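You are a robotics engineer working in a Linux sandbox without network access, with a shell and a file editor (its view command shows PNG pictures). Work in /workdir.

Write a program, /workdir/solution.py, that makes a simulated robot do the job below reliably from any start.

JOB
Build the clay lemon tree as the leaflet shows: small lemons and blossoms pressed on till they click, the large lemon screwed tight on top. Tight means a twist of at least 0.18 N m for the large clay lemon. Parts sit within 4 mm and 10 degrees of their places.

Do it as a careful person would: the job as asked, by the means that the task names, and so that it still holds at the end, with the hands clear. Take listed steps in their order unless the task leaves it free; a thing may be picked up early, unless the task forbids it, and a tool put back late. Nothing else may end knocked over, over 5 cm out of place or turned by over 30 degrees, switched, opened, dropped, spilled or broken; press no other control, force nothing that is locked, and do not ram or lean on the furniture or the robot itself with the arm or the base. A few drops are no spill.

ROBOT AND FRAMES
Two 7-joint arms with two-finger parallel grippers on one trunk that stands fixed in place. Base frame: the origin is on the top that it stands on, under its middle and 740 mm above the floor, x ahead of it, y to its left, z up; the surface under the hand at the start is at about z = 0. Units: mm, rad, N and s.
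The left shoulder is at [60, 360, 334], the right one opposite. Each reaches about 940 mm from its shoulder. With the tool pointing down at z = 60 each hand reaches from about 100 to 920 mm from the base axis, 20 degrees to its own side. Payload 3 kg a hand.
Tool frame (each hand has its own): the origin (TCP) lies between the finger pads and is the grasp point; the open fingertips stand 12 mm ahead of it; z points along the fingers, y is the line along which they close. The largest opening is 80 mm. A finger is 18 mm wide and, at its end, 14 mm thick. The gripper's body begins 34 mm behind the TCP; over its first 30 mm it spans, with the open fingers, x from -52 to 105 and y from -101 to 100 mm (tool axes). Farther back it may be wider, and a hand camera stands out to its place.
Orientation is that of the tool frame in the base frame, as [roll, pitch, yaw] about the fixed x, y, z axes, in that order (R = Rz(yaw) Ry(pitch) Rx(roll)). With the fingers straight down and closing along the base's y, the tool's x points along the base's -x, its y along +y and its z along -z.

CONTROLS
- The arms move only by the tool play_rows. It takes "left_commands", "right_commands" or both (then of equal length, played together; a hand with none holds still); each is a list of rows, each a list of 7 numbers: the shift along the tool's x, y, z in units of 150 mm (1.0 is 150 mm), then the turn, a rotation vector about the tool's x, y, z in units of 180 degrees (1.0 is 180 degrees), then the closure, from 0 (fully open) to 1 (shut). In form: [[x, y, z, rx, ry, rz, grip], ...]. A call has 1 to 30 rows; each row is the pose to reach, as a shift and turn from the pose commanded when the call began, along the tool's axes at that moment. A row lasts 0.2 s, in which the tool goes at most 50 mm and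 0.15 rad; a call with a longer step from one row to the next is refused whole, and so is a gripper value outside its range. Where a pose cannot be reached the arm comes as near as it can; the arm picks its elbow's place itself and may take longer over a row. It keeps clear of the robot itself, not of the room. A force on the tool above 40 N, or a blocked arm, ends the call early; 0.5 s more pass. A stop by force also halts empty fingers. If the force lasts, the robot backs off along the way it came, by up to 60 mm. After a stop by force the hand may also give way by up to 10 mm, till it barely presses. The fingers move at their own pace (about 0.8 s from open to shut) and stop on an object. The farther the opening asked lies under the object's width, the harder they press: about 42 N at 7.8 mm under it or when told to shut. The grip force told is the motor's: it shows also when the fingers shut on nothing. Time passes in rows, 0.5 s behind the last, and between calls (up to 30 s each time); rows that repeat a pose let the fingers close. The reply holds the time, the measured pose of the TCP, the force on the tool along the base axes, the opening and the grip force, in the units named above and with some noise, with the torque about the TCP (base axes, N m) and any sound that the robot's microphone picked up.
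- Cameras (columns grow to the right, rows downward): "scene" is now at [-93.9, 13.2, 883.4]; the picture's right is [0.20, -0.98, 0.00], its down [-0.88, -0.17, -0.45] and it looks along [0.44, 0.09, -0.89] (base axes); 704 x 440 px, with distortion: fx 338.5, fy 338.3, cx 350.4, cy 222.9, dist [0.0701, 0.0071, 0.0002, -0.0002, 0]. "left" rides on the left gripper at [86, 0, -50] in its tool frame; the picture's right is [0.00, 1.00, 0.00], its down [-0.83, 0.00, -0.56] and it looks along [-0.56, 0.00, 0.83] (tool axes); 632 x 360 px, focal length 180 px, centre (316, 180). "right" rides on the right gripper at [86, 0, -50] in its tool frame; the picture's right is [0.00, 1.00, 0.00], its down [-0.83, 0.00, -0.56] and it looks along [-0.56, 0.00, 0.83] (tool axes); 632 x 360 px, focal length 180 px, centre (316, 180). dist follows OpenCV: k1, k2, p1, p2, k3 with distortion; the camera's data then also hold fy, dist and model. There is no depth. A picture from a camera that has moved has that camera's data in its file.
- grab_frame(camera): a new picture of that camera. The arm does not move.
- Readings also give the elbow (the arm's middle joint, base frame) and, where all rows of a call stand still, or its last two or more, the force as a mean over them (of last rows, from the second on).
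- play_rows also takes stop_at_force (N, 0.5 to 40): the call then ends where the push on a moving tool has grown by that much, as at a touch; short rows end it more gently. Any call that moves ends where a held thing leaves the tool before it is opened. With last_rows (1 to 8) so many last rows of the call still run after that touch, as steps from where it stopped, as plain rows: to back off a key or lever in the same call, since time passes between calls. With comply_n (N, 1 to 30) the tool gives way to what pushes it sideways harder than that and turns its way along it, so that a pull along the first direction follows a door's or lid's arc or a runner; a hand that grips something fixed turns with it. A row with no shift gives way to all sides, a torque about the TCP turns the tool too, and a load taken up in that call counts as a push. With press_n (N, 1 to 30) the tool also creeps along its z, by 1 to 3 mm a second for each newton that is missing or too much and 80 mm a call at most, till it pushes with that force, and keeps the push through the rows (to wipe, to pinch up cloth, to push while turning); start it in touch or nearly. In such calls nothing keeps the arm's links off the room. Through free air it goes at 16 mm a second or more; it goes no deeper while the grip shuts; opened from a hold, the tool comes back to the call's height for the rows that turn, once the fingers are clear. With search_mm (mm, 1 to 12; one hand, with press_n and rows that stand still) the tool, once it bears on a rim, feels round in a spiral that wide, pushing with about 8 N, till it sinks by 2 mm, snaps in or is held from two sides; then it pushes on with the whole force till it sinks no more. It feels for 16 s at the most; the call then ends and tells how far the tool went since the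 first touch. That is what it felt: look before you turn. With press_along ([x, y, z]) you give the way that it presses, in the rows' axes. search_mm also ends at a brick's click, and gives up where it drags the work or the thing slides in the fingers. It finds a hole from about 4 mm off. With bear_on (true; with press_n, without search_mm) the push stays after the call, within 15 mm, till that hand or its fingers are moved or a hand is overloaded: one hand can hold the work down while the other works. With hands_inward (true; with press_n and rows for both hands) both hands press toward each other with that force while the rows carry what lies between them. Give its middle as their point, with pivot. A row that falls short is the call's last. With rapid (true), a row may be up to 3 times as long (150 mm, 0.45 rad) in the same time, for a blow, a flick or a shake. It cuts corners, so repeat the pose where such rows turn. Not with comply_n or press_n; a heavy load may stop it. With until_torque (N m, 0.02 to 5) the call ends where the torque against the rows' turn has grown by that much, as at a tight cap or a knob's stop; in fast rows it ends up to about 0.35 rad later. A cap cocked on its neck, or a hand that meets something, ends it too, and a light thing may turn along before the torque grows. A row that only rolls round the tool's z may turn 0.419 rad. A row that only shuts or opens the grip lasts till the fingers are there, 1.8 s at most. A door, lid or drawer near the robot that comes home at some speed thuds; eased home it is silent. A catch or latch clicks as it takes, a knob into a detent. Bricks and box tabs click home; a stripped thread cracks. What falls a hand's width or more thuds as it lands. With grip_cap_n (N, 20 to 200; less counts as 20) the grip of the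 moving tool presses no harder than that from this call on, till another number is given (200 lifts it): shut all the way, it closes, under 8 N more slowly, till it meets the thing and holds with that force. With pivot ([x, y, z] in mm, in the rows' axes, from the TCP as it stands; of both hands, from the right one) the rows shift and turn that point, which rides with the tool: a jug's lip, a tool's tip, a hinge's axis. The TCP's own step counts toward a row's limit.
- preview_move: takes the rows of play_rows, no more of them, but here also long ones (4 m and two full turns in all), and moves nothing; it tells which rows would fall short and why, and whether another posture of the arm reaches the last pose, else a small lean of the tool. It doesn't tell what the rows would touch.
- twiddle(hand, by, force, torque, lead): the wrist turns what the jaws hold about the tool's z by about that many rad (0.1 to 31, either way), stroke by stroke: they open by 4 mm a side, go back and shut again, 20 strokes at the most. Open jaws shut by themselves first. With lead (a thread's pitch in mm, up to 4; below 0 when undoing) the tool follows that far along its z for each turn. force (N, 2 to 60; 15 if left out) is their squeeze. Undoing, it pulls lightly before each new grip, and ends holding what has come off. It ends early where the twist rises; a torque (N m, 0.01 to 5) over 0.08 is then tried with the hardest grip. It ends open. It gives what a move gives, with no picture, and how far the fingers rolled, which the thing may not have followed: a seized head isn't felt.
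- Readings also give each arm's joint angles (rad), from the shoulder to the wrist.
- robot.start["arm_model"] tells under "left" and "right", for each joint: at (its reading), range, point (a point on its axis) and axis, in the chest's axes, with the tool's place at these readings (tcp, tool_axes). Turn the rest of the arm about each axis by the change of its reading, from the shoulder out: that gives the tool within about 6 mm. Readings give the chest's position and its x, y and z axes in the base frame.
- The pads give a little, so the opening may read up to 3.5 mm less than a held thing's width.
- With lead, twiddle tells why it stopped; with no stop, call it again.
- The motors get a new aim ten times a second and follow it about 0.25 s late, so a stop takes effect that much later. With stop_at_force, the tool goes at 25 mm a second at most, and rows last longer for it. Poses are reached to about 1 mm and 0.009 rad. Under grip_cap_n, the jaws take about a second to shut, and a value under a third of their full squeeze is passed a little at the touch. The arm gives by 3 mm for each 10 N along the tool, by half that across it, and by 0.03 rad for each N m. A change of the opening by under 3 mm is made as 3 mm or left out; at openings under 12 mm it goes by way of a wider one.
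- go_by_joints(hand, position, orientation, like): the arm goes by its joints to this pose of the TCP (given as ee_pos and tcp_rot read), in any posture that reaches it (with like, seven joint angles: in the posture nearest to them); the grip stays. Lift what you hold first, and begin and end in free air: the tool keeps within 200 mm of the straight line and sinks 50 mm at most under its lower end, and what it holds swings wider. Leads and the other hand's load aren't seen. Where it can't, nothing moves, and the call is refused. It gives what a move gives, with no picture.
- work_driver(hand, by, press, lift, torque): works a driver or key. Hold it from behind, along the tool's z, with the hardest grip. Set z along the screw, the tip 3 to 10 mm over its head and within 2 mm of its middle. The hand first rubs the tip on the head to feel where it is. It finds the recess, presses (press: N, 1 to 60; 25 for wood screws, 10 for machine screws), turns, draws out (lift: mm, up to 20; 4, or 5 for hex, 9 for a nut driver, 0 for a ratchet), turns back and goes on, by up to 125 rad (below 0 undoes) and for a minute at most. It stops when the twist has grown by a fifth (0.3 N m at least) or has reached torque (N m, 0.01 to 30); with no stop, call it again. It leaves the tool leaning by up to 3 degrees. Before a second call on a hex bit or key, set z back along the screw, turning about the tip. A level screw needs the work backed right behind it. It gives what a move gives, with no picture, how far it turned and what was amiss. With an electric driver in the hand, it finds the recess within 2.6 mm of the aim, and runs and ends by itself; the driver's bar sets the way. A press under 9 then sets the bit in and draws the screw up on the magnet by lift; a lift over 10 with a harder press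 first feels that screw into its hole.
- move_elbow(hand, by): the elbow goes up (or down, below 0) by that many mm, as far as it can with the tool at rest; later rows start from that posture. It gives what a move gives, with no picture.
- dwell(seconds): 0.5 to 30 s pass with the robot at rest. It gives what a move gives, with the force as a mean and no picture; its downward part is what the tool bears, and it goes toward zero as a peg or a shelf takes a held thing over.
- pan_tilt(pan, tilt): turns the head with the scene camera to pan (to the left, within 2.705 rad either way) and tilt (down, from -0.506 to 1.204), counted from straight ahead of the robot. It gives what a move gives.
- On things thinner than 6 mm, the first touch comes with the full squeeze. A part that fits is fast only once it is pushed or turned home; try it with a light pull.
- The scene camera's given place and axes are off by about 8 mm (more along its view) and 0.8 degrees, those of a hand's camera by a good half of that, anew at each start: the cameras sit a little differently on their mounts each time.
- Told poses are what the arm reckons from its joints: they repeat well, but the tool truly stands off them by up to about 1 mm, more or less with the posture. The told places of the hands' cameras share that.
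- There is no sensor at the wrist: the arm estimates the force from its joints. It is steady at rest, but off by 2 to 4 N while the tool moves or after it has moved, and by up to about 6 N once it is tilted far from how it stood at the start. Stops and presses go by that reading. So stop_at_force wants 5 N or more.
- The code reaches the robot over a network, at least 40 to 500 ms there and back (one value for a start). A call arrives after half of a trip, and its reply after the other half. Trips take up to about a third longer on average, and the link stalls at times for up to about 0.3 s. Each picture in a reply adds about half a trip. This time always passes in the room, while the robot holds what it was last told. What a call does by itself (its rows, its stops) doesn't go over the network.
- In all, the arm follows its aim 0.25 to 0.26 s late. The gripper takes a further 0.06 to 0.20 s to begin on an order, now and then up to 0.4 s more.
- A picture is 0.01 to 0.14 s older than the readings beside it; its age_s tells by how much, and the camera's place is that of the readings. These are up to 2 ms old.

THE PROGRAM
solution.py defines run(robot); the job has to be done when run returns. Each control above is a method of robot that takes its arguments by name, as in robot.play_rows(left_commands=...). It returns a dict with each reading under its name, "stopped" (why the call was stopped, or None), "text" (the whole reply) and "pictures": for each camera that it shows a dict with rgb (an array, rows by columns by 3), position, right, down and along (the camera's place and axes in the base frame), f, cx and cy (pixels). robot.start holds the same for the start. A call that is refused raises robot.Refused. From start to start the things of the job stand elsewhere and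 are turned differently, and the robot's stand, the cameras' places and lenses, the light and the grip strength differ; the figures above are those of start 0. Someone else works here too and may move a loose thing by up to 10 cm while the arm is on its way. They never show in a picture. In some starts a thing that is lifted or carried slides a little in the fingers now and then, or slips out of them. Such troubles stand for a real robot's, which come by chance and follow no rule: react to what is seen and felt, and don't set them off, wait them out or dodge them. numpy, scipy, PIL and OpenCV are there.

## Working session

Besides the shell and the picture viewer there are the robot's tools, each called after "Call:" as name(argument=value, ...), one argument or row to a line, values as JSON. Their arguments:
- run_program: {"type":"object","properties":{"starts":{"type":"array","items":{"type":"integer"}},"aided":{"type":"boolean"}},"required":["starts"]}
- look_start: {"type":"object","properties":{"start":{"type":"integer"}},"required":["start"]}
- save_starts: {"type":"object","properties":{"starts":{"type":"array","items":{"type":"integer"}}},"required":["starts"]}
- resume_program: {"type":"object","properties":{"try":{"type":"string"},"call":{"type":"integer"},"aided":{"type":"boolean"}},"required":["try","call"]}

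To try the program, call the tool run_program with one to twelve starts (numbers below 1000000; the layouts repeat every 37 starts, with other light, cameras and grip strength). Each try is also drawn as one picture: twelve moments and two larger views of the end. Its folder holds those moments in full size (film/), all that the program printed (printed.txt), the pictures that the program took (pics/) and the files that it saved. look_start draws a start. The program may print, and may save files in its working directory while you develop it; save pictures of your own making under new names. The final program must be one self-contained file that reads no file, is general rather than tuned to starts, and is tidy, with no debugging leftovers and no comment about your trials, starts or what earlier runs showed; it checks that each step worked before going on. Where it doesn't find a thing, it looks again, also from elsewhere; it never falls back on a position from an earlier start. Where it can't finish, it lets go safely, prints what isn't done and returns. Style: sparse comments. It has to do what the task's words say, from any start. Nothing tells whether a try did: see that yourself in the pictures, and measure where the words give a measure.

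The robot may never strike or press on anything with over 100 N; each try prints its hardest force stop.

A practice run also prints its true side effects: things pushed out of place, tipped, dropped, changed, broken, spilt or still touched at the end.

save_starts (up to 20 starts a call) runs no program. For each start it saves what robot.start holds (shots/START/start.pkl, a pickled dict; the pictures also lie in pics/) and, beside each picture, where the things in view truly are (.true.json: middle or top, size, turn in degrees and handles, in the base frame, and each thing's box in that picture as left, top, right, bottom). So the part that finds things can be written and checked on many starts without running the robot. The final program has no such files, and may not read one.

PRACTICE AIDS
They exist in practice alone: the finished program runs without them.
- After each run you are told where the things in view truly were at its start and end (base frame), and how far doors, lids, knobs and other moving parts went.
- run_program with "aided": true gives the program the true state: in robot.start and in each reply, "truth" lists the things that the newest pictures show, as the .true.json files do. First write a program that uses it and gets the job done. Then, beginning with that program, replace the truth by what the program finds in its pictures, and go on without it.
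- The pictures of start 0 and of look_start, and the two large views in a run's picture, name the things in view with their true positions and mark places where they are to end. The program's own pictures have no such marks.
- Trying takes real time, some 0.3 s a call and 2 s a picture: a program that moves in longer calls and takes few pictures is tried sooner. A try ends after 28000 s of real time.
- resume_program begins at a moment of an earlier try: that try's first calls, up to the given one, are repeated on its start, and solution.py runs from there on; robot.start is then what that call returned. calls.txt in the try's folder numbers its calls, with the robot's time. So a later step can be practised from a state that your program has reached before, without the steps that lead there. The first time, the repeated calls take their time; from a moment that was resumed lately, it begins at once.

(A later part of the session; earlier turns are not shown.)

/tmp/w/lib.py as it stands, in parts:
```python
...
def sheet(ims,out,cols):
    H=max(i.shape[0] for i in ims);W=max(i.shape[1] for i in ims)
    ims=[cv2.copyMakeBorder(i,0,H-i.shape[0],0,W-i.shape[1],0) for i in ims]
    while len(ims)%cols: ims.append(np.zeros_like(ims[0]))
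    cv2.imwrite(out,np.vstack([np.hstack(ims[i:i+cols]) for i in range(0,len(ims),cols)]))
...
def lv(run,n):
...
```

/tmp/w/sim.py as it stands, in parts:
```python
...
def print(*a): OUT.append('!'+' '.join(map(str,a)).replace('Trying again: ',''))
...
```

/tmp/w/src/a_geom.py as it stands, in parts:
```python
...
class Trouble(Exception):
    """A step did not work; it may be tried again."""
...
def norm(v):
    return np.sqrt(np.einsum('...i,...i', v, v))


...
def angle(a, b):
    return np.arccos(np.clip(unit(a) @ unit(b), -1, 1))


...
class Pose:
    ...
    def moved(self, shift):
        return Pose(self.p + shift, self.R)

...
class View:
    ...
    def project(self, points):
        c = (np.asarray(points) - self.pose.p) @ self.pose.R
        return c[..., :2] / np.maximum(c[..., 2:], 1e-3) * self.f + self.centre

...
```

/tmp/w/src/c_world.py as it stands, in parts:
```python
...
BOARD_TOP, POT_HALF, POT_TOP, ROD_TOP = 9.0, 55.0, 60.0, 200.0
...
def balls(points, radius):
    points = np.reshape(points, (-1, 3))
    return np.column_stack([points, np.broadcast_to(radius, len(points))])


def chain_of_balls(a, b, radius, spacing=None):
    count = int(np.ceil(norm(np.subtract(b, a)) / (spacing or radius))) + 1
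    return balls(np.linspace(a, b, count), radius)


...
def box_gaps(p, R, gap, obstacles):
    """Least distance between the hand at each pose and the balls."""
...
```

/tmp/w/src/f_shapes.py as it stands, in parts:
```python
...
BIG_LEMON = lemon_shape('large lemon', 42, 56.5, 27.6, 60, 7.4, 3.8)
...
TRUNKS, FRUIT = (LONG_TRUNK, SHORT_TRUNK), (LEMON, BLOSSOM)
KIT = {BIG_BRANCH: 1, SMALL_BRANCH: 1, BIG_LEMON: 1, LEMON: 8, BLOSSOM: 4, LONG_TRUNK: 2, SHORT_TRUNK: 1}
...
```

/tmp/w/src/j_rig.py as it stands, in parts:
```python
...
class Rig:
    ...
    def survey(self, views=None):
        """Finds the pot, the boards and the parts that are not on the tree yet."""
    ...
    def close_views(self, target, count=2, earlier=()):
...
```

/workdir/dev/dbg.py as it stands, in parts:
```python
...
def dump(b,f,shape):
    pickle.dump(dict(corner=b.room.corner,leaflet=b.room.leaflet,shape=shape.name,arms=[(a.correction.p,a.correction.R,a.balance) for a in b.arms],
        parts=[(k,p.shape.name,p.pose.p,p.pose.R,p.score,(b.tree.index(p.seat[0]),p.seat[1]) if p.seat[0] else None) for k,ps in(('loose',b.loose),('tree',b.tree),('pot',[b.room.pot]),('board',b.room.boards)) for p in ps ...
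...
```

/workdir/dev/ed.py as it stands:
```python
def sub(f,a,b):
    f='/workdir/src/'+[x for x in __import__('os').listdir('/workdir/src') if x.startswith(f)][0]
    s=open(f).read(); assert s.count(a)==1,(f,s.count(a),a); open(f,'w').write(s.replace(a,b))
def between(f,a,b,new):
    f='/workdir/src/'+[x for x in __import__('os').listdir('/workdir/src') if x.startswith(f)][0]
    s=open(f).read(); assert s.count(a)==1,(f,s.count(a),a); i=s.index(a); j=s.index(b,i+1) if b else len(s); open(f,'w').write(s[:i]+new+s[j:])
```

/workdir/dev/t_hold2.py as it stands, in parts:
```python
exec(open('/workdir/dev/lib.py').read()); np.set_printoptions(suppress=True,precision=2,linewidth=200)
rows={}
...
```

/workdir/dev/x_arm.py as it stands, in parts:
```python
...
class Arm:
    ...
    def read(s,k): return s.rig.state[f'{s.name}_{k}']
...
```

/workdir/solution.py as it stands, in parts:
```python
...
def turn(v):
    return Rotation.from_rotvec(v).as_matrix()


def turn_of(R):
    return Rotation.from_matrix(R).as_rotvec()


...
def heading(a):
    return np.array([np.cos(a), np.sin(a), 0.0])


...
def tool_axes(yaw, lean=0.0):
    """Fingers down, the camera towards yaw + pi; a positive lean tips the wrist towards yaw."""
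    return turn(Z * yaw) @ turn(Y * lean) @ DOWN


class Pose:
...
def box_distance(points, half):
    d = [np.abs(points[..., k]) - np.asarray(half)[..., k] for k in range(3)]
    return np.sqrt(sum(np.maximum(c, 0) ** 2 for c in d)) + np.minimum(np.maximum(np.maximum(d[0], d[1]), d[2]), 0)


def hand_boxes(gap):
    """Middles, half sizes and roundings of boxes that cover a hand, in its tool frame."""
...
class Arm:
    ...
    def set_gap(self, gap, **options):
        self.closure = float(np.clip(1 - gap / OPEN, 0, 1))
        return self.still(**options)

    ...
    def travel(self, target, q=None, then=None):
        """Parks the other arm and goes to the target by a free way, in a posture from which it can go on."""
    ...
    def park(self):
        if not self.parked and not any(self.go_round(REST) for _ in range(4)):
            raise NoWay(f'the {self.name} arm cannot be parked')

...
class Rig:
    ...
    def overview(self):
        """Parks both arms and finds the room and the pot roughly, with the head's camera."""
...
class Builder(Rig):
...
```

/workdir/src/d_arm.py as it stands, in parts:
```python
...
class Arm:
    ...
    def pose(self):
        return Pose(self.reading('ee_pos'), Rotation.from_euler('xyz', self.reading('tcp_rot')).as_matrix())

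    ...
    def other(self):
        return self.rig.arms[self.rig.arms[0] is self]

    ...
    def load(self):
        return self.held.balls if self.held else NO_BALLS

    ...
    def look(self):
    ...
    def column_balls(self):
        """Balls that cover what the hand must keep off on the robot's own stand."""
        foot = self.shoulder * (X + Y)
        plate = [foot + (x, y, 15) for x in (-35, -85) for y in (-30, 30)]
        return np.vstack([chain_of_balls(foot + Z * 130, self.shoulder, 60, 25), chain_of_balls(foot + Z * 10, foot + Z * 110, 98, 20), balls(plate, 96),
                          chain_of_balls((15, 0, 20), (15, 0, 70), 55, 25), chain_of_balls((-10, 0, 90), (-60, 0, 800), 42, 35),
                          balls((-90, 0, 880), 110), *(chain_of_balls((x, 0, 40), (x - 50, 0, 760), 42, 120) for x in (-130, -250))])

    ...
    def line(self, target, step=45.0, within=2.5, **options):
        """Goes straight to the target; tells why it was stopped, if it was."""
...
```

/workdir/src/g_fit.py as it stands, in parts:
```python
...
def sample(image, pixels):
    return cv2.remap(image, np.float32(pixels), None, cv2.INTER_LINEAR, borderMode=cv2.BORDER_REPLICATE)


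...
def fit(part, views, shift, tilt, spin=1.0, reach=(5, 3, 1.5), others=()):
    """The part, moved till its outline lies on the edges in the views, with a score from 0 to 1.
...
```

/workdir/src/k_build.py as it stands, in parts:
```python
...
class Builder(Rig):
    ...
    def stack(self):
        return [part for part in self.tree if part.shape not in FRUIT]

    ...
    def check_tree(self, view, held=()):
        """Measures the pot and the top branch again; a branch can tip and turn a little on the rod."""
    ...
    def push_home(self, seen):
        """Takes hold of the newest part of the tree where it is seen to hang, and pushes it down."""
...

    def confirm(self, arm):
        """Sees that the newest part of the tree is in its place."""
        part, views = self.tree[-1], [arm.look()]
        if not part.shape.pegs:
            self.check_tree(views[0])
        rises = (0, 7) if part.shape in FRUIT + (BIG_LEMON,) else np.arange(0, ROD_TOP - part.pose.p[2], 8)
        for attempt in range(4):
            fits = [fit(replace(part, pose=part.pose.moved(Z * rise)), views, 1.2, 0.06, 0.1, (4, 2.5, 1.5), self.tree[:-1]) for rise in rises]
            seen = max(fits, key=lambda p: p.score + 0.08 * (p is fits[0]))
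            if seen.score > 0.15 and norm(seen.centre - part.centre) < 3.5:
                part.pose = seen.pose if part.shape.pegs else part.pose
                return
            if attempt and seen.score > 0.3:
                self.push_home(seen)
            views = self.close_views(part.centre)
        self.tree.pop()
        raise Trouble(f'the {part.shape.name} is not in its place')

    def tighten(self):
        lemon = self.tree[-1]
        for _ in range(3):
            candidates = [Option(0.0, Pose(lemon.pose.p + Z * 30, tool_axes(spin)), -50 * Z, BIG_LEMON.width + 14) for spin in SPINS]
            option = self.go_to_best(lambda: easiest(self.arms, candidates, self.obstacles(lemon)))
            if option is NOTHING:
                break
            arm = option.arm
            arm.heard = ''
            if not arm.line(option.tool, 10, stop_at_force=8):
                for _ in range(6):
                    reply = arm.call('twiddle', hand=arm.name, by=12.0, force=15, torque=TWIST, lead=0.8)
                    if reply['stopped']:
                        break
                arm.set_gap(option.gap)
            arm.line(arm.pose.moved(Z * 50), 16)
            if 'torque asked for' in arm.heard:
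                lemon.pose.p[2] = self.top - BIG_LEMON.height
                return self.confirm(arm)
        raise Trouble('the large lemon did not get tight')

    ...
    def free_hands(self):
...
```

View /tmp/m.png

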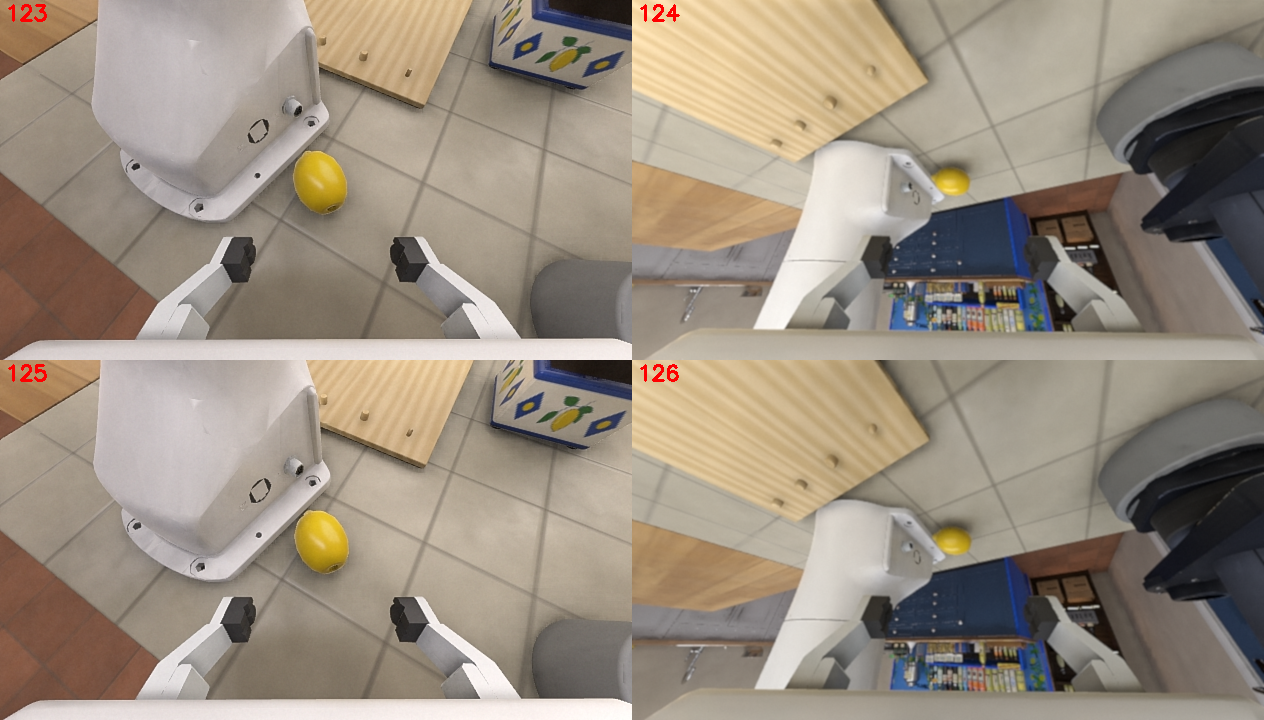

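```bash
cd /workdir; cat > /tmp/foot.py <<'E'
exec(open('/workdir/dev/lib.py').read())
ims=[]
for run,n,y0 in (('runs/031_start10',123,360),('runs/031_start10',124,360)):
    v=lv(run,n); print(v.pose.p.round(), v.d['qs'][0].round(2))
    xs,ys=np.meshgrid(np.arange(250,-200,-.8),np.arange(y0+200,y0-260,-.8),indexing='ij'); P=np.stack([xs,ys,0*xs+10],-1)
    im=sample(v.rgb,v.project(P))[...,::-1].copy()
    for k in range(-200,251,50):
        r=int((250-k)/.8); cv2.line(im,(0,r),(im.shape[1],r),(0,255,0),1); cv2.putText(im,str(k),(0,r-2),0,.4,(0,0,255))
    for k in range(y0-250,y0+201,50):
        c=int((y0+200-k)/.8); cv2.line(im,(c,0),(c,im.shape[0]),(0,255,0),1); cv2.putText(im,str(k),(c,12),0,.4,(0,0,255))
    ims.append(im)
sheet(ims,'/tmp/m.png',2)
E
python /tmp/foot.py
```

```text
[-56. 215. 164.] [ 0.86 -1.24  1.95  2.63  0.86  1.56 -1.  ]
[202. 121. 162.] [ 0.01 -0.7  -0.    1.85 -0.01  1.95 -0.4 ]
```

View /tmp/m.png

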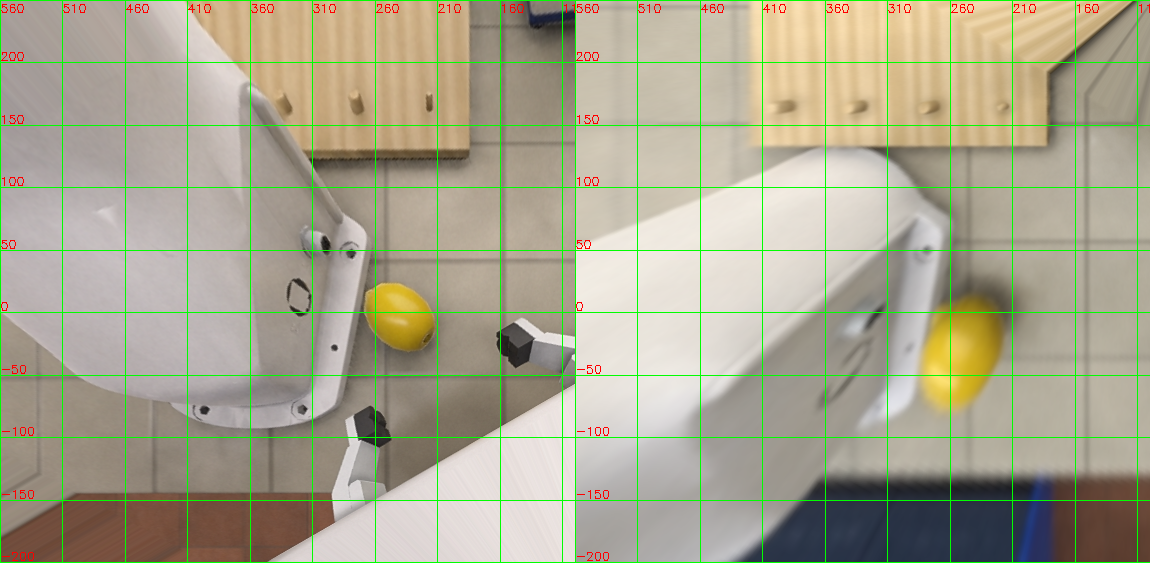

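```bash
cd /workdir; grep -A30 "> add large lemon" runs/028_start10/log.txt | grep -v "genexpr" | cut -c1-200 | head -40; grep -n "plate\|foot" runs/028_start10/solution.py; ls dev; ls runs | tail -30
```

```text
417:        foot = self.shoulder * (X + Y)
418:        plate = [foot + (x, y, 15) for x in (-35, -85) for y in (-30, 30)]
419:        return np.vstack([chain_of_balls(foot + Z * 130, self.shoulder, 60, 25), chain_of_balls(foot + Z * 10, foot + Z * 90, 96, 20), balls(plate, 96),
base.py
corr0.pkl
dbg.py
e1.py
e2.py
e3.py
e3r.py
e4r.py
e5.py
e_self.py
ed.py
fake.py
lay
leafview.py
lg.sh
lib.py
mk.sh
mont.py
par.sh
presses.py
reach.py
show.py
sim.py
stats.py
sum.sh
t.py
t2.py
t3.py
t_board.py
t_cal.py
t_dim.py
t_dim2.py
t_dim3.py
t_find.py
t_find2.py
t_fing.py
t_flip.py
t_hold.py
t_hold2.py
t_kin.py
t_leaf.py
t_leaf0.py
t_lin.py
t_links.py
t_mos.py
t_pot.py
t_reach.py
t_self.py
t_signs.py
t_trunk.py
t_wall.py
topview.py
trace.py
x_arm.py
x_refuse.py
x_rig.py
015_start0
016_start25
017_start0
018_start0
019_start0
020_start0
021_start0
022_start0
023_start0
024_start0
025_start0
026_start0
026_start3
027_start0
028_start1
028_start10
028_start12
028_start15
028_start2
028_start4
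029_start12
030_start4
031_start1
031_start10
031_start12
031_start13
031_start15
031_start17
031_start2
031_start5
```

```bash
cd /workdir; cat dev/base.py | head -60; echo ------; cat dev/x_refuse.py | head -50; echo -----; cat runs/030_start4/printed.txt | head -40; grep -A70 "^def run" runs/030_start4/solution.py | tail -60
```

```text
import numpy as np, cv2, time
from scipy.spatial.transform import Rotation as Rot

def rpy(a): return Rot.from_euler('xyz', a).as_matrix()
def rot(v): return Rot.from_rotvec(v).as_matrix()
def Rz(a): return rot([0,0,a])
def Ry(a): return rot([0,a,0])
def Rx(a): return rot([a,0,0])
DOWN = np.diag([-1.,1,-1])

class B:
    def __init__(s, robot):
        s.r = robot; s.last = robot.start
        s.grip = {'left':0.,'right':0.}
        s.cmd = {h:s.pose(h) for h in ('left','right')}
    def pose(s,h): return np.array(s.last[h+'_ee_pos'],float), rpy(s.last[h+'_tcp_rot'])
    def move(s,h,p,R,grip=None,step=45,hold=0,**kw):
        p=np.array(p,float)
        if grip is not None: s.grip[h]=grip
        while True:
            p0,R0=s.cmd[h]
            d=R0.T@(p-p0); w=Rot.from_matrix(R0.T@R).as_rotvec()
            n=int(max(1,np.ceil(np.linalg.norm(d)/step),np.ceil(np.linalg.norm(w)/0.14)))
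            m=min(n,30-hold)
            rows=[[*(d*(i+1)/n/150),*(w*(i+1)/n/np.pi),s.grip[h]] for i in range(m)]
            rows+= [rows[-1]]*hold
            s.last=s.r.play_rows(**{h+'_commands':[[float(x) for x in r] for r in rows]},**kw)
            s.cmd[h]=(p0+R0@d*m/n, R0@rot(w*m/n))
            if s.last['stopped']:
                s.cmd[h]=s.pose(h); return s.last
            if m==n: return s.last
    def joints(s,h,p,R,**kw):
        s.last=s.r.go_by_joints(hand=h,position=[float(x) for x in p],orientation=[float(x) for x in Rot.from_matrix(R).as_euler('xyz')],**kw)
        s.cmd[h]=(np.array(p,float),R)
        return s.last
------

def run(robot):
    import pickle
    b=Builder(robot); b.overview(); rnd=np.random.default_rng(0); out=[]
    grid=GRID[::20,::20].reshape(-1,3); grid=grid[(grid[:,0]>-50)&(grid[:,0]<560)&(np.abs(grid[:,1])<520)]
    obs=np.vstack([b.room.edges(),balls(grid+Z*20,45),balls(b.room.pot.pose.p+Z*170,50)]); b.obstacles=lambda but=None:obs
    for arm in b.arms:
        arm.other.park(); n=0
        while n<260:
            p=np.array([rnd.uniform(100,480),rnd.uniform(-420,420),rnd.uniform(95,330)]); R=tool_axes(rnd.uniform(0,6.3),rnd.uniform(-1.2,1.2)*(rnd.random()<.7))
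            s=rnd.choice([-1.5,-.7,0,.7,1.5]); br=-arm.side*np.arctan2(*(p-arm.shoulder)[1::-1])
            q,ok=arm.chain.inverse(p[None],R[None],[(br+s,-.3,-s*.8,2.3,0,1.1,rnd.choice([-2.7,-.8,1.1]))]); q=q[0]
            if not ok[0] or arm.gaps(q[None],obs)[0]<14: continue
            q0=arm.q; line=np.linspace(q0,q,40)
            if arm.gaps(line,obs).min()<13: continue
            for t in np.linspace(q0,q,int(np.abs(q-q0).max()/.9)+2)[1:]:
                before=arm.q; n+=1
                try: arm.swing_to(t,None,0); out.append((arm.name,before,t,arm.q,0))
                except NoWay as e: out.append((arm.name,before,t,arm.q,1)); break
        pickle.dump(out,open('out.pkl','wb'))
    print(len(out),sum(o[4] for o in out))
-----
left hand would fall short: row 17, 18, 19, 20, 21, 22, 23, 24, 25, 26, 27, 28, 29, 30 (row 17: the arm would meet the robot's body; short by 3.0 mm and 0.0 rad; no clear posture reaches the last pose from here)
left hand would fall short: row 1, 2, 3, 4, 5, 6, 7, 8, 9, 10, 11, 12, 13, 14, 15, 16, 17, 18, 19, 20, 21, 22, 23, 24, 25, 26, 27, 28, 29, 30 (row 1: the arm would meet the robot's body; short by 25.0 mm and 0.052 rad; no clear posture reaches the last pose from here; it does with the tool turned by [-0.384, 0.314, -0.175] rad about the base axes)
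left hand would fall short: row 24, 25, 26, 27, 28, 29, 30 (row 24: the arm would meet the other arm; short by 4.0 mm and 0.0 rad; no clear posture reaches the last pose from here)
def run(robot):
    builder = Builder(robot)
    try:
        builder.build()
        print('The lemon tree is built.')
    except Trouble as trouble:
        left = [shape.name for shape in STEPS[len(builder.tree):]] + ['tightening the large lemon']
        print(f'Not finished: {trouble}. Still to do: {", ".join(left)}.')
        with contextlib.suppress(Trouble):
            builder.free_hands()
    for arm in builder.arms:
        with contextlib.suppress(Trouble):
            arm.park()

def run(robot):
    import pickle,re
    b=Builder(robot); b.overview(); rnd=np.random.default_rng(0); out=[]; texts={}
    def axis_gap(T,foot,gap):
        m,h,r=hand_boxes(gap); loc=(np.linspace(foot,foot+Z*334,40)-T.p)@T.R
        return (box_distance(loc[:,None]-m,h)-r).min()
    foot=b.arms[1].shoulder*(X+Y); go=[]
    for arm in b.arms:
        arm.set_gap(44)
        for yaw0 in (0,1.6,3.1,-1.6):
            T0=Pose((300,-200,200),tool_axes(yaw0))
            try: arm.travel(T0)
            except Trouble as e: print(e); continue
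            for k in range(70 if arm.name=='left' else 40):
                out_=heading(rnd.uniform(0,2.0)); R=turn(np.cross(Z,out_)*rnd.uniform(-.3,1.1))@turn(out_*rnd.normal(0,.25))@tool_axes(yaw0+rnd.uniform(-.8,.8))
                z=rnd.choice([15,30,65,110,160]); d=60
                while axis_gap(Pose(foot+out_*d+Z*z,R),foot,44)<132: d+=3
                now=arm.pose; poses=[Pose(foot+out_*(d-2.5*i)+Z*z,R) for i in range(30)]
                rows=[[*(now.R.T@(T.p-now.p)/150).tolist(),*(turn_of(now.R.T@T.R)/np.pi).tolist(),arm.closure] for T in poses]
                try: t=robot.preview_move(**{arm.name+'_commands':rows})['text']
                except robot.Refused as e: t='REFUSED '+str(e)
                out.append(dict(arm=arm.name,q=arm.q,p=[T.p for T in poses],R=R,text=t)); texts.setdefault(re.sub(r'[\d.]+','#',t)[:140],t)
        arm.park()
    pickle.dump(out,open('probe.pkl','wb'))
    for t in list(texts.values())[:3]: print(t[:420])
```

```bash
cd /workdir; cat > dev/x_probe.py <<'E'

def run(robot):
    import pickle,re
    b=Builder(robot); b.overview(); rnd=np.random.default_rng(0); out=[]
    foot=b.arms[0].shoulder*(X+Y)
    def axis_gap(T,gap):
        m,h,r=hand_boxes(gap); loc=(np.vstack([np.linspace(foot+Z*z,foot+Z*z-X*100,6) for z in range(0,140,20)])-T.p)@T.R
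        return (box_distance(loc[:,None]-m,h)-r).min()
    for arm in b.arms:
        arm.set_gap(56)
        for yaw0 in (0,0.8,1.6,2.4,3.1,-2.4,-1.6,-.8):
            T0=Pose((120 if arm.name=='left' else 170,130 if arm.name=='right' else 100,230),tool_axes(yaw0))
            try: arm.travel(T0)
            except Trouble as e: print(e); continue
            for k in range(30):
                out_=heading(rnd.uniform(-2.0,-1.2)); R=turn(np.cross(Z,out_+X*rnd.uniform(0,1))*rnd.uniform(-.1,.7))@turn(out_*rnd.normal(0,.15))@tool_axes(yaw0+rnd.uniform(-.5,.5))
                z=rnd.choice([20,30,65]); d=60; o=foot-X*rnd.uniform(0,110)
                while axis_gap(Pose(o+out_*d+Z*z,R),56)<145: d+=3
                now=arm.pose; poses=[Pose(o+out_*(d-2.5*i)+Z*z,R) for i in range(30)]
                rows=[[*(now.R.T@(T.p-now.p)/150).tolist(),*(turn_of(now.R.T@T.R)/np.pi).tolist(),arm.closure] for T in poses]
                try: t=robot.preview_move(**{arm.name+'_commands':rows})['text']
                except robot.Refused as e: t='REFUSED '+str(e)
                out.append(dict(arm=arm.name,q=arm.q,p=[T.p for T in poses],R=R,text=t))
        arm.park()
    pickle.dump(out,open('probe.pkl','wb')); print(len(out))
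E
cat src/*.py dev/x_probe.py > solution.py; cat dev/mk.sh
```

```text
cd /workdir; cat src/*.py dev/trace.py $1 > solution.py; python3 -m pyflakes solution.py 2>/dev/null | head; cd /tmp; python3 -c "exec(compile(open('/workdir/solution.py').read(),'solution.py','exec'))"
```

Call:
run_program(
  starts=[10],
  aided=true,
)

```text
start 10: the program ran to its end; ended at 92 s after 263 calls; force stops 0; side effects: none; picture: runs/032_start10/film.png
truly, at the start (base frame, mm): majolica pot middle [303.0, 85.0, 100.0], turned -83.0 degrees; long trunk piece middle [199.0, 386.0, 27.0], turned -168.0 degrees; short trunk piece middle [186.0, 322.0, 18.0], turned -29.0 degrees; large leafy branch middle [321.0, 322.0, 19.0], turned -5.0 degrees; small leafy branch middle [415.0, -303.0, 19.0], turned 35.0 degrees; small clay lemon middle [104.0, -81.0, 15.0], turned -166.0 degrees; small clay lemon middle [220.0, -178.0, 31.0], turned -90.0 degrees; small clay lemon middle [220.0, -236.0, 31.0], turned -90.0 degrees; small clay lemon middle [277.0, -218.0, 25.0], turned 142.0 degrees; white clay blossom middle [162.0, -120.0, 20.0], turned -90.0 degrees; white clay blossom middle [141.0, -170.0, 20.0], turned -55.0 degrees; white clay blossom middle [162.0, -236.0, 20.0], turned -90.0 degrees; white clay blossom middle [164.0, -317.0, 20.0], turned 9.0 degrees; small clay lemon middle [251.0, -108.0, 25.0], turned -20.0 degrees; small clay lemon middle [397.0, -132.0, 25.0], turned 126.0 degrees; small clay lemon middle [336.0, -120.0, 31.0], turned -90.0 degrees
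truly, at the end (base frame, mm): majolica pot middle [303.0, 85.0, 100.0], turned -83.0 degrees; long trunk piece middle [199.0, 386.0, 27.0], turned -168.0 degrees; long trunk piece middle [185.0, 452.0, 18.0], turned -158.0 degrees; short trunk piece middle [186.0, 322.0, 18.0], turned -29.0 degrees; large leafy branch middle [321.0, 322.0, 19.0], turned -5.0 degrees; small leafy branch middle [415.0, -303.0, 19.0], turned 35.0 degrees; small clay lemon middle [104.0, -81.0, 15.0], turned -166.0 degrees; small clay lemon middle [220.0, -178.0, 31.0], turned -90.0 degrees; small clay lemon middle [220.0, -236.0, 31.0], turned -90.0 degrees; small clay lemon middle [277.0, -218.0, 25.0], turned 142.0 degrees; white clay blossom middle [162.0, -120.0, 20.0], turned -90.0 degrees; white clay blossom middle [141.0, -170.0, 20.0], turned -55.0 degrees; white clay blossom middle [162.0, -236.0, 20.0], turned -90.0 degrees; white clay blossom middle [164.0, -317.0, 20.0], turned 9.0 degrees; small clay lemon middle [251.0, -108.0, 25.0], turned -20.0 degrees; small clay lemon middle [397.0, -132.0, 25.0], turned 126.0 degrees
the left arm cannot reach [120. 100. 230.]
the left arm cannot reach [120. 100. 230.]
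the left arm cannot reach [120. 100. 230.]
the left arm cannot reach [120. 100. 230.]
the left arm cannot reach [120. 100. 230.]
the left arm cannot reach [120. 100. 230.]
the left arm cannot reach [120. 100. 230.]
the left arm cannot reach [120. 100. 230.]
240
```

```bash
cd /workdir; cat > /tmp/an.py <<'E'
exec(open('/workdir/dev/lib.py').read()); import re,collections
np.set_printoptions(suppress=True,precision=1,linewidth=200)
out=pickle.load(open('runs/032_start10/probe.pkl','rb')); c=collections.Counter(); D=[]
for o in out:
    m=re.search(r'\(row (\d+): ([^;]*);',o['text'])
    c[(m.group(2)[:40],int(m.group(1))==1) if m else o['text'][:30]]+=1
    if m and int(m.group(1))>1 and 'meet' in m.group(2):
        k=int(m.group(1))-1; D.append((o['p'][k-1],o['R'],m.group(2)))
print(c)
foot=np.array([60,360,0.]); m,h,r=hand_boxes(56)
rows=[]
for p,R,t in D:
    best=[]
    pts=np.array([foot+(x,0,z) for x in (0,-30,-60,-90) for z in (10,60,110)])
    d=(box_distance(((pts-p)@R)[:,None]-m,h)-r); i,j=np.unravel_index(d.argmin(),d.shape)
    rows.append([*p,np.degrees(angle(R[:,2],-Z)),d.min(),pts[i][0],pts[i][2],j,box_gaps(p[None],R[None],56,np.vstack([balls([foot + (x, y, 15) for x in (-35, -85) for y in (-30, 30)],94)]))[0],'other' in t])
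rows=np.array(rows); rows=rows[np.argsort(rows[:,0])]; print(rows[::2])
E
python /tmp/an.py
```

```text
Counter({("the arm would meet the robot's body", True): 125, ("the arm would meet the robot's body", False): 99, ('the arm would meet the other arm', False): 11, 'every row is in reach': 3, ('joint 7 at its end (1 is at the shoulder', True): 2})
[[-53.4 212.8  65.   28.5  86.5  30.  110.    0.   -0.4   0. ]
 [-40.4 128.1  20.   18.1 140.4   0.  110.    4.   34.8   0. ]
 [-35.5 217.3  20.   51.1  96.   60.   10.    0.  -19.7   0. ]
 [-26.6 229.8  20.   29.3  98.3   0.   60.    3.   -7.    0. ]
 [-21.2 150.9  65.   15.1 138.3  30.  110.    1.   51.6   0. ]
 [-20.3 244.3  65.   52.   95.9  30.  110.    3.  -14.    0. ]
 [-16.9 171.4  65.   20.3  90.8  30.  110.    4.   29.6   0. ]
 [ -9.6 232.8  20.   23.5  99.6   0.  110.    3.  -10.4   0. ]
 [ -7.9 148.2  65.    8.2 101.9   0.  110.    2.   13.6   1. ]
 [ -5.  240.4  65.   29.4  91.5   0.  110.    3.   -6.    0. ]
 [ -3.5 214.7  20.   34.9  97.1  60.   60.    0.  -12.    0. ]
 [ -2.1 137.3  65.   17.4 142.2 -30.  110.    0.   63.9   0. ]
 [  0.1 239.6  30.   29.5  94.8  30.  110.    3.  -21.9   0. ]
 [  2.7 225.8  65.   40.9  98.   60.  110.    0.   -7.9   0. ]
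 [  5.2 185.1  30.   19.1  87.6  30.  110.    4.   17.7   0. ]
 [  7.7 247.3  20.   35.2  92.   60.   10.   11.  -30.4   0. ]
 [  8.2 221.4  20.   34.4  98.1  60.   60.    0.  -17.8   0. ]
 [ 10.6 209.9  30.   46.1  98.6  60.  110.    4.    7.8   0. ]
 [ 13.9 186.3  65.    2.4 120.7  30.  110.    3.   33.2   1. ]
 [ 14.8 227.2  20.   34.3  99.2  30.   60.    3.  -10.    0. ]
 [ 16.3 222.3  30.   63.4  92.2  30.  110.    0.   -7.4   0. ]
 [ 16.6 176.   30.    8.9 122.4  30.  110.    3.   17.2   1. ]
 [ 18.  156.   65.   10.   97.6  30.  110.    4.   30.3   0. ]
 [ 20.4 177.8  30.    0.3  91.   60.  110.    2.    3.7   0. ]
 [ 22.2 204.9  20.   25.6  92.2 -30.  110.    0.   -2.    0. ]
 [ 26.2 189.8  65.   17.6  90.4   0.  110.    4.   40.4   0. ]
 [ 26.8 190.2  65.   20.6  96.2  60.  110.    0.   17.2   0. ]
 [ 28.8 226.3  65.   36.8  87.4   0.  110.    0.    1.    0. ]
 [ 29.8 185.9  20.   20.3  90.5  30.  110.    1.   -3.3   0. ]
 [ 30.1 201.3  20.   56.6  98.6  60.   60.    4.   16.6   0. ]
 [ 30.6 146.6  30.    7.6  95.6  30.  110.    4.   -3.7   0. ]
 [ 31.4 208.3  20.    4.6  99.3  60.  110.    2.   -3.9   0. ]
 [ 33.7 225.6  65.   43.  102.6  60.   60.   10.   -0.1   0. ]
 [ 38.7 216.6  65.   30.2  86.2   0.  110.    0.    7.8   0. ]
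 [ 41.5 193.3  30.   28.6  93.9  60.  110.    4.   25.6   0. ]
 [ 42.  173.7  65.   17.7  96.9  30.  110.    0.   29.    0. ]
 [ 43.4 170.7  20.    4.1 103.2  60.  110.    4.   -1.1   0. ]
 [ 44.7 171.4  65.    2.4  88.2  30.  110.    1.   13.    0. ]
 [ 48.9 206.6  65.   62.2 102.3  60.  110.    0.   19.    0. ]
 [ 53.3 216.4  30.   11.4  98.7  60.  110.    2.    4.9   0. ]
 [ 55.9 237.5  65.   45.8 103.5  60.  110.    3.   -0.1   0. ]
 [ 60.  200.6  30.   48.1 100.1  60.  110.    0.    3.2   0. ]
 [ 61.6 122.6  30.    9.9 145.2  60.   60.    0.   39.9   0. ]
 [ 63.2 221.4  20.   24.5  90.3   0.  110.    1.  -14.5   0. ]
 [ 66.6 171.7  30.   19.4  93.7  60.  110.    2.    9.1   0. ]
 [ 66.9 222.6  20.   27.5 104.2  60.   60.    3.   -5.3   0. ]
 [ 68.6 234.4  30.   36.1 103.9  60.  110.    3.  -12.6   0. ]
 [ 70.  197.1  20.   33.1  96.8  60.  110.    0.    6.8   0. ]
 [ 71.7 228.   20.   32.8 105.1  60.   60.    3.    8.9   0. ]
 [ 82.9 215.7  20.   15.5 102.8  60.   60.    3.    2.7   0. ]
 [ 87.9 168.6  65.   10.2  99.   60.  110.    0.   38.1   0. ]
 [ 89.4 234.2  65.   43.4 103.4  60.  110.   11.   11.2   0. ]
 [ 94.7 221.5  65.   56.8 103.2  60.   60.   11.   19.3   0. ]
 [101.3 170.4  30.   12.4  95.7  60.  110.    4.   26.3   0. ]
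 [110.7 179.   20.   12.1 100.8  60.  110.    2.    5.3   0. ]]
```

```bash
cd /workdir; cat >> /tmp/an.py <<'E'
P=np.array([d[0] for d in D]); Rs=np.array([d[1] for d in D])
def dist(c): return (box_distance(np.einsum('ni,nij->nj',c-P,Rs)[:,None]-m,h)-r).min(1)
print('max radius (2nd..10th pct) by x (rows) and z (cols)')
for x in (60,30,0,-30,-60,-90):
    print(x,[np.percentile(dist(np.array([x,360,z])),[0,8]).round().tolist() for z in (10,40,70,100,130,160,220)])
class B: pass
a=Arm.__new__(Arm); a.shoulder=np.array([60,360,334.]); col=a.column_balls(); post=col[np.abs(col[:,1])<1]
print('post gaps',np.percentile(box_gaps(P,Rs,56,post-(0,0,0,2)),[0,5,10,20,30]))
def test(name,b):
    g=box_gaps(P,Rs,56,np.vstack([b,post,chain_of_balls(foot+Z*200,foot+Z*334,88,25)])-(0,0,0,2)); print(name,np.percentile(g,[0,5,25,50,75,90,95]))
test('now',col)
main=np.vstack([chain_of_balls(foot + Z * 130, foot+Z*334, 60, 25), chain_of_balls(foot + Z * 10, foot + Z * 110, 98, 20)])
test('a',np.vstack([main,balls([foot+(x,0,z) for x in(-30,-60) for z in (20,60,100)],98)]))
test('b',np.vstack([main,balls([foot+(x,0,z) for x in(-30,-60) for z in (20,65,110)],96),balls(foot+(-100,0,30),96)]))
test('c',np.vstack([main,balls([foot+(x,0,z) for x in(-35,-70) for z in (20,65,110)],96)]))
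E
python /tmp/an.py | tail -12
```

```text
max radius (2nd..10th pct) by x (rows) and z (cols)
60 [[92.0, 107.0], [93.0, 102.0], [93.0, 98.0], [91.0, 95.0], [91.0, 94.0], [88.0, 96.0], [91.0, 109.0]]
30 [[92.0, 110.0], [96.0, 102.0], [89.0, 97.0], [88.0, 91.0], [81.0, 89.0], [80.0, 90.0], [88.0, 106.0]]
0 [[99.0, 112.0], [97.0, 105.0], [90.0, 98.0], [85.0, 92.0], [76.0, 89.0], [76.0, 93.0], [93.0, 108.0]]
-30 [[99.0, 113.0], [93.0, 107.0], [88.0, 99.0], [82.0, 93.0], [79.0, 90.0], [79.0, 95.0], [100.0, 111.0]]
-60 [[99.0, 117.0], [93.0, 110.0], [84.0, 102.0], [81.0, 98.0], [84.0, 93.0], [87.0, 97.0], [106.0, 118.0]]
-90 [[107.0, 127.0], [100.0, 120.0], [85.0, 111.0], [80.0, 105.0], [83.0, 105.0], [93.0, 108.0], [109.0, 128.0]]
post gaps [-30.9   9.4  16.   24.7  31.1]
now [-30.9 -20.9  -6.6  -0.6   3.    7.4  11.8]
a [-30.9  -7.4  -2.7   1.2   4.5   7.5  13.7]
b [-30.9  -6.5  -2.4   1.5   4.5   7.5  13.6]
c [-30.9  -6.7  -2.7   1.5   4.5   7.5  13.5]
```

```bash
cd /workdir; python - <<'E'
exec(open('/workdir/dev/ed.py').read())
sub('d',"""        plate = [foot + (x, y, 15) for x in (-35, -85) for y in (-30, 30)]
        return np.vstack([chain_of_balls(foot + Z * 130, self.shoulder, 60, 25), chain_of_balls(foot + Z * 10, foot + Z * 110, 98, 20), balls(plate, 96),""",
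"""        base = [chain_of_balls(foot + (x, 0, 10), foot + (x, 0, 110), radius, 20) for x, radius in ((0, 98), (-35, 96), (-70, 96))]
        return np.vstack([chain_of_balls(foot + Z * 130, self.shoulder, 60, 25), *base,""")
between('k',"    def confirm(self, arm):","    def tighten(self):",'''    def in_place(self, arm):
        """Whether the newest part of the tree is seen in its place; one that hangs too high is pushed home."""
        part, views = self.tree[-1], [arm.look()]
        if not part.shape.pegs:
            self.check_tree(views[0])
        others = self.tree[:-1] + [self.room.pot]
        rises = (0, 7) if part.shape in FRUIT + (BIG_LEMON,) else np.arange(0, ROD_TOP - part.pose.p[2], 8)
        for attempt in range(4):
            views = self.close_views(part.centre) if attempt else views
            fits = [fit(replace(part, pose=part.pose.moved(Z * rise)), views, 1.2, 0.06, 0.1, (4, 2.5, 1.5), others) for rise in rises]
            seen = max(fits, key=lambda p: p.score + 0.08 * (p is fits[0]))
            if seen.score > 0.2 and norm(seen.centre - part.centre) < 3.5:
                part.pose = seen.pose if part.shape.pegs else part.pose
                return True
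            if attempt and seen.score > 0.3:
                self.push_home(seen)
        return False

    def confirm(self, arm):
        """A part that is not seen in its place counts as loose again if it is found elsewhere."""
        with contextlib.suppress(Trouble):
            if self.in_place(arm):
                return
        part = self.tree.pop()
        self.free_hands()
        self.survey()
        self.loose = [other for other in self.loose if other.shape is not part.shape or norm(other.centre - part.centre) > 15]
        if sum(other.shape is part.shape for other in self.loose + self.tree) == KIT[part.shape]:
            raise Trouble(f'the {part.shape.name} did not stay in its place')
        self.tree.append(part)

''')
E
cat dev/ed.py; ls dev/lay; for n in 1 5 10 12 13 15 17 2; do cp -n runs/031_start$n/v/012.pkl dev/lay/$n.pkl; done; rm -f /tmp/dbg*.pkl
(for n in 10 4 17; do echo == $n; NEW=1 python dev/dbg.py $n; done > /tmp/d1.txt 2>&1 &) ; (for n in 14 31; do echo == $n; NEW=1 python dev/dbg.py $n; done > /tmp/d2.txt 2>&1 &); sleep 420; cat /tmp/d1.txt /tmp/d2.txt | cut -c1-400
```

```text
def sub(f,a,b):
    f='/workdir/src/'+[x for x in __import__('os').listdir('/workdir/src') if x.startswith(f)][0]
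    s=open(f).read(); assert s.count(a)==1,(f,s.count(a),a); open(f,'w').write(s.replace(a,b))
def between(f,a,b,new):
    f='/workdir/src/'+[x for x in __import__('os').listdir('/workdir/src') if x.startswith(f)][0]
    s=open(f).read(); assert s.count(a)==1,(f,s.count(a),a); i=s.index(a); j=s.index(b,i+1) if b else len(s); open(f,'w').write(s[:i]+new+s[j:])
0.pkl
1.pkl
10.pkl
12.pkl
15.pkl
2.pkl
27.pkl
28.pkl
3.pkl
32.pkl
34.pkl
35.pkl
4.pkl
7.pkl
== 10
ok ['lt1R45c3', 'lb0R-0c2', 'sl2L0c1', 'sl3L0c2', 'sl6L15c3', 'sl7R0c4', 'b3L0c2', 'b3L-0c2', 'b4L15c5', '[b0L60c12>0]', 'b0R0c1', 'lt1L45c9', 'sb0L-0c3', 'sl89L-45c5', 'sl91L-45c5', 'sl101L75c9', '[sl92L-90c9>90]', 'sl90R60c13', '[st1R-30c9>15]', 'st15R0c3', '[ll99R-124c19>90]', 'll90R-60c8']
== 4
lt3L45c3 [ll94R-105c7>90] lb0R-0c2 sl3L0c0 sl4L0c0 sl82L-45c5 sl80L-45c7 b3L-0c2 b4L0c1 [b176L-135c22>100] b68R45c6
pot [358.  79.  -1.] tree 9 corner [-105.  651.    0.]
blossom [ 152. -279.   15.] [-0.88  0.21  0.42] near [] wall [252.]
   -90 0 room/robot/obst/self [-4 -6  1 11] [inf, inf] mount -1 shift -1
   90 0 room/robot/obst/self [-4 -6  1 11] [inf, inf] mount -1 shift -1
   105 0 room/robot/obst/self [ 0 -1 -1  6] [inf, inf] mount -1 shift -1
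   120 0 room/robot/obst/self [-6  9 -6  9] [inf, inf] mount -1 shift -1
== 17
ok ['lt0L45c4', '[ll88R-90c4>90]', 'lb0R0c2', 'sl3L0c1', 'sl1L-0c0', 'sl1L0c2', 'sl84L-60c5', 'b1L0c1', 'b1L-30c5', 'b3L0c1', 'b3L-0c6', 'lt0R45c3', 'sb1R0c2', 'sl83R75c8', 'sl93R-45c6', 'sl101R-75c8', 'sl100R-60c7', 'st3R-0c6', 'll90L75c11']
== 14
lt0R45c3 [sl98R-120c10>90] lb0R0c2 sl0L0c1 sl88L-60c5 sl84L60c5 sl84R-45c6 b0L0c0 b5L-0c2 [b180L150c20>100] b68R45c8
pot [356.  28.   0.] tree 9 corner [-102.  650.    0.]
blossom [ 164. -304.   13.] [-0.65  0.67  0.36] near [] wall [228.]
== 31
```

```bash
cd /workdir; for n in 4 14; do SK="[-75,-60,-45,-30,30,45,60,75,90]" python dev/dbg.py $n | grep -v "inf, inf" | cut -c1-200; done; cat /tmp/d2.txt | tail -22 | cut -c1-400
```

```text
pot [358.  79.  -1.] tree 9 corner [-105.  651.    0.]
blossom [ 152. -279.   15.] [-0.88  0.21  0.42] near [] wall [252.]
pot [356.  28.   0.] tree 9 corner [-102.  650.    0.]
blossom [ 164. -304.   13.] [-0.65  0.67  0.36] near [] wall [228.]
== 14
lt0R45c3 [sl98R-120c10>90] lb0R0c2 sl0L0c1 sl88L-60c5 sl84L60c5 sl84R-45c6 b0L0c0 b5L-0c2 [b180L150c20>100] b68R45c8
pot [356.  28.   0.] tree 9 corner [-102.  650.    0.]
blossom [ 164. -304.   13.] [-0.65  0.67  0.36] near [] wall [228.]
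== 31
lt0L45c4 [ll88L-90c6>90] lb0R0c2 sl0L0c1 sl0L0c0 sl0L0c3 sl0R0c3 b0L0c1 b0L0c3 b0L0c3 [b180L150c22>100] b68R45c8 lt90R-45c9 sb0L0c2 sl88R-45c6 sl84R75c5 sl84L-75c9
pot [310.  50.   0.] tree 15 corner [-102.  650.    0.]
small lemon [ 163. -323.   15.] [ 0.99 -0.12  0.03] near [] wall [209.]
   -45 0 room/robot/obst/self [-1 -5 -5  6] [inf, inf] mount -1 shift -1
   -30 0 room/robot/obst/self [-4 -4 11  8] [inf, inf] mount -1 shift -1
   60 0 room/robot/obst/self [ 1 -6  1  6] [inf, inf] mount -1 shift -1
```

```bash
cd /workdir; SK="[-60,-45,-30,0,30,45,60,90]" python dev/dbg.py 4 | cut -c1-200;  SK="[-45,-30,30,45,90]" python dev/dbg.py 31 | cut -c1-200
```

```text
pot [358.  79.  -1.] tree 9 corner [-105.  651.    0.]
blossom [ 152. -279.   15.] [-0.88  0.21  0.42] near [] wall [252.]
   -90 0 room/robot/obst/self [-4 -6  1 11] [inf, inf] mount -1 shift -1
   -90 30 room/robot/obst/self [-2 -2  0  8] [inf, inf] mount -1 shift -1
   -90 45 room/robot/obst/self [2 6 9 8] [inf, inf] mount -1 shift -1
   -90 60 room/robot/obst/self [ 0  5  9 13] [inf, inf] mount -1 shift -1
   -90 90 room/robot/obst/self [-4 11 -1  6] [inf, inf] mount -1 shift -1
   -75 30 room/robot/obst/self [-6 -4 29  7] [inf, inf] mount -1 shift -1
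   -75 60 room/robot/obst/self [-7 -8 13  7] [inf, inf] mount -1 shift -1
   -75 90 room/robot/obst/self [-3  2 -2  6] [inf, inf] mount -1 shift -1
   90 0 room/robot/obst/self [-4 -6  1 11] [inf, inf] mount -1 shift -1
   90 90 room/robot/obst/self [-6 -1 -6  8] [inf, inf] mount -1 shift -1
   105 0 room/robot/obst/self [ 0 -1 -1  6] [inf, inf] mount -1 shift -1
   105 30 room/robot/obst/self [-2 -4  6 12] [inf, inf] mount -1 shift -1
   105 45 room/robot/obst/self [-6 -8  4 13] [inf, inf] mount -1 shift -1
   105 60 room/robot/obst/self [-7 -5 -3  7] [inf, inf] mount -1 shift -1
   105 90 room/robot/obst/self [-3 11  0  5] [inf, inf] mount -1 shift -1
   120 0 room/robot/obst/self [-6  9 -6  9] [inf, inf] mount -1 shift -1
   120 30 room/robot/obst/self [-5  9 -5 10] [inf, inf] mount -1 shift -1
   120 45 room/robot/obst/self [-5 16 -2  7] [inf, inf] mount -1 shift -1
   120 60 room/robot/obst/self [-6 15 -2  9] [inf, inf] mount -1 shift -1
   120 90 room/robot/obst/self [-5  2 -2  6] [inf, inf] mount -1 shift -1
pot [310.  50.   0.] tree 15 corner [-102.  650.    0.]
small lemon [ 163. -323.   15.] [ 0.99 -0.12  0.03] near [] wall [209.]
   -45 45 room/robot/obst/self [-5  1 12  7] [inf, inf] mount -1 shift -1
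   -30 30 room/robot/obst/self [-5  2 -3 12] [inf, inf] mount -1 shift -1
   -30 45 room/robot/obst/self [-5  0  2 12] [inf, inf] mount -1 shift -1
   60 30 room/robot/obst/self [-3 -3  1  7] [inf, inf] mount -1 shift -1
   60 45 room/robot/obst/self [-1 -3  4 12] [inf, inf] mount -1 shift -1
```

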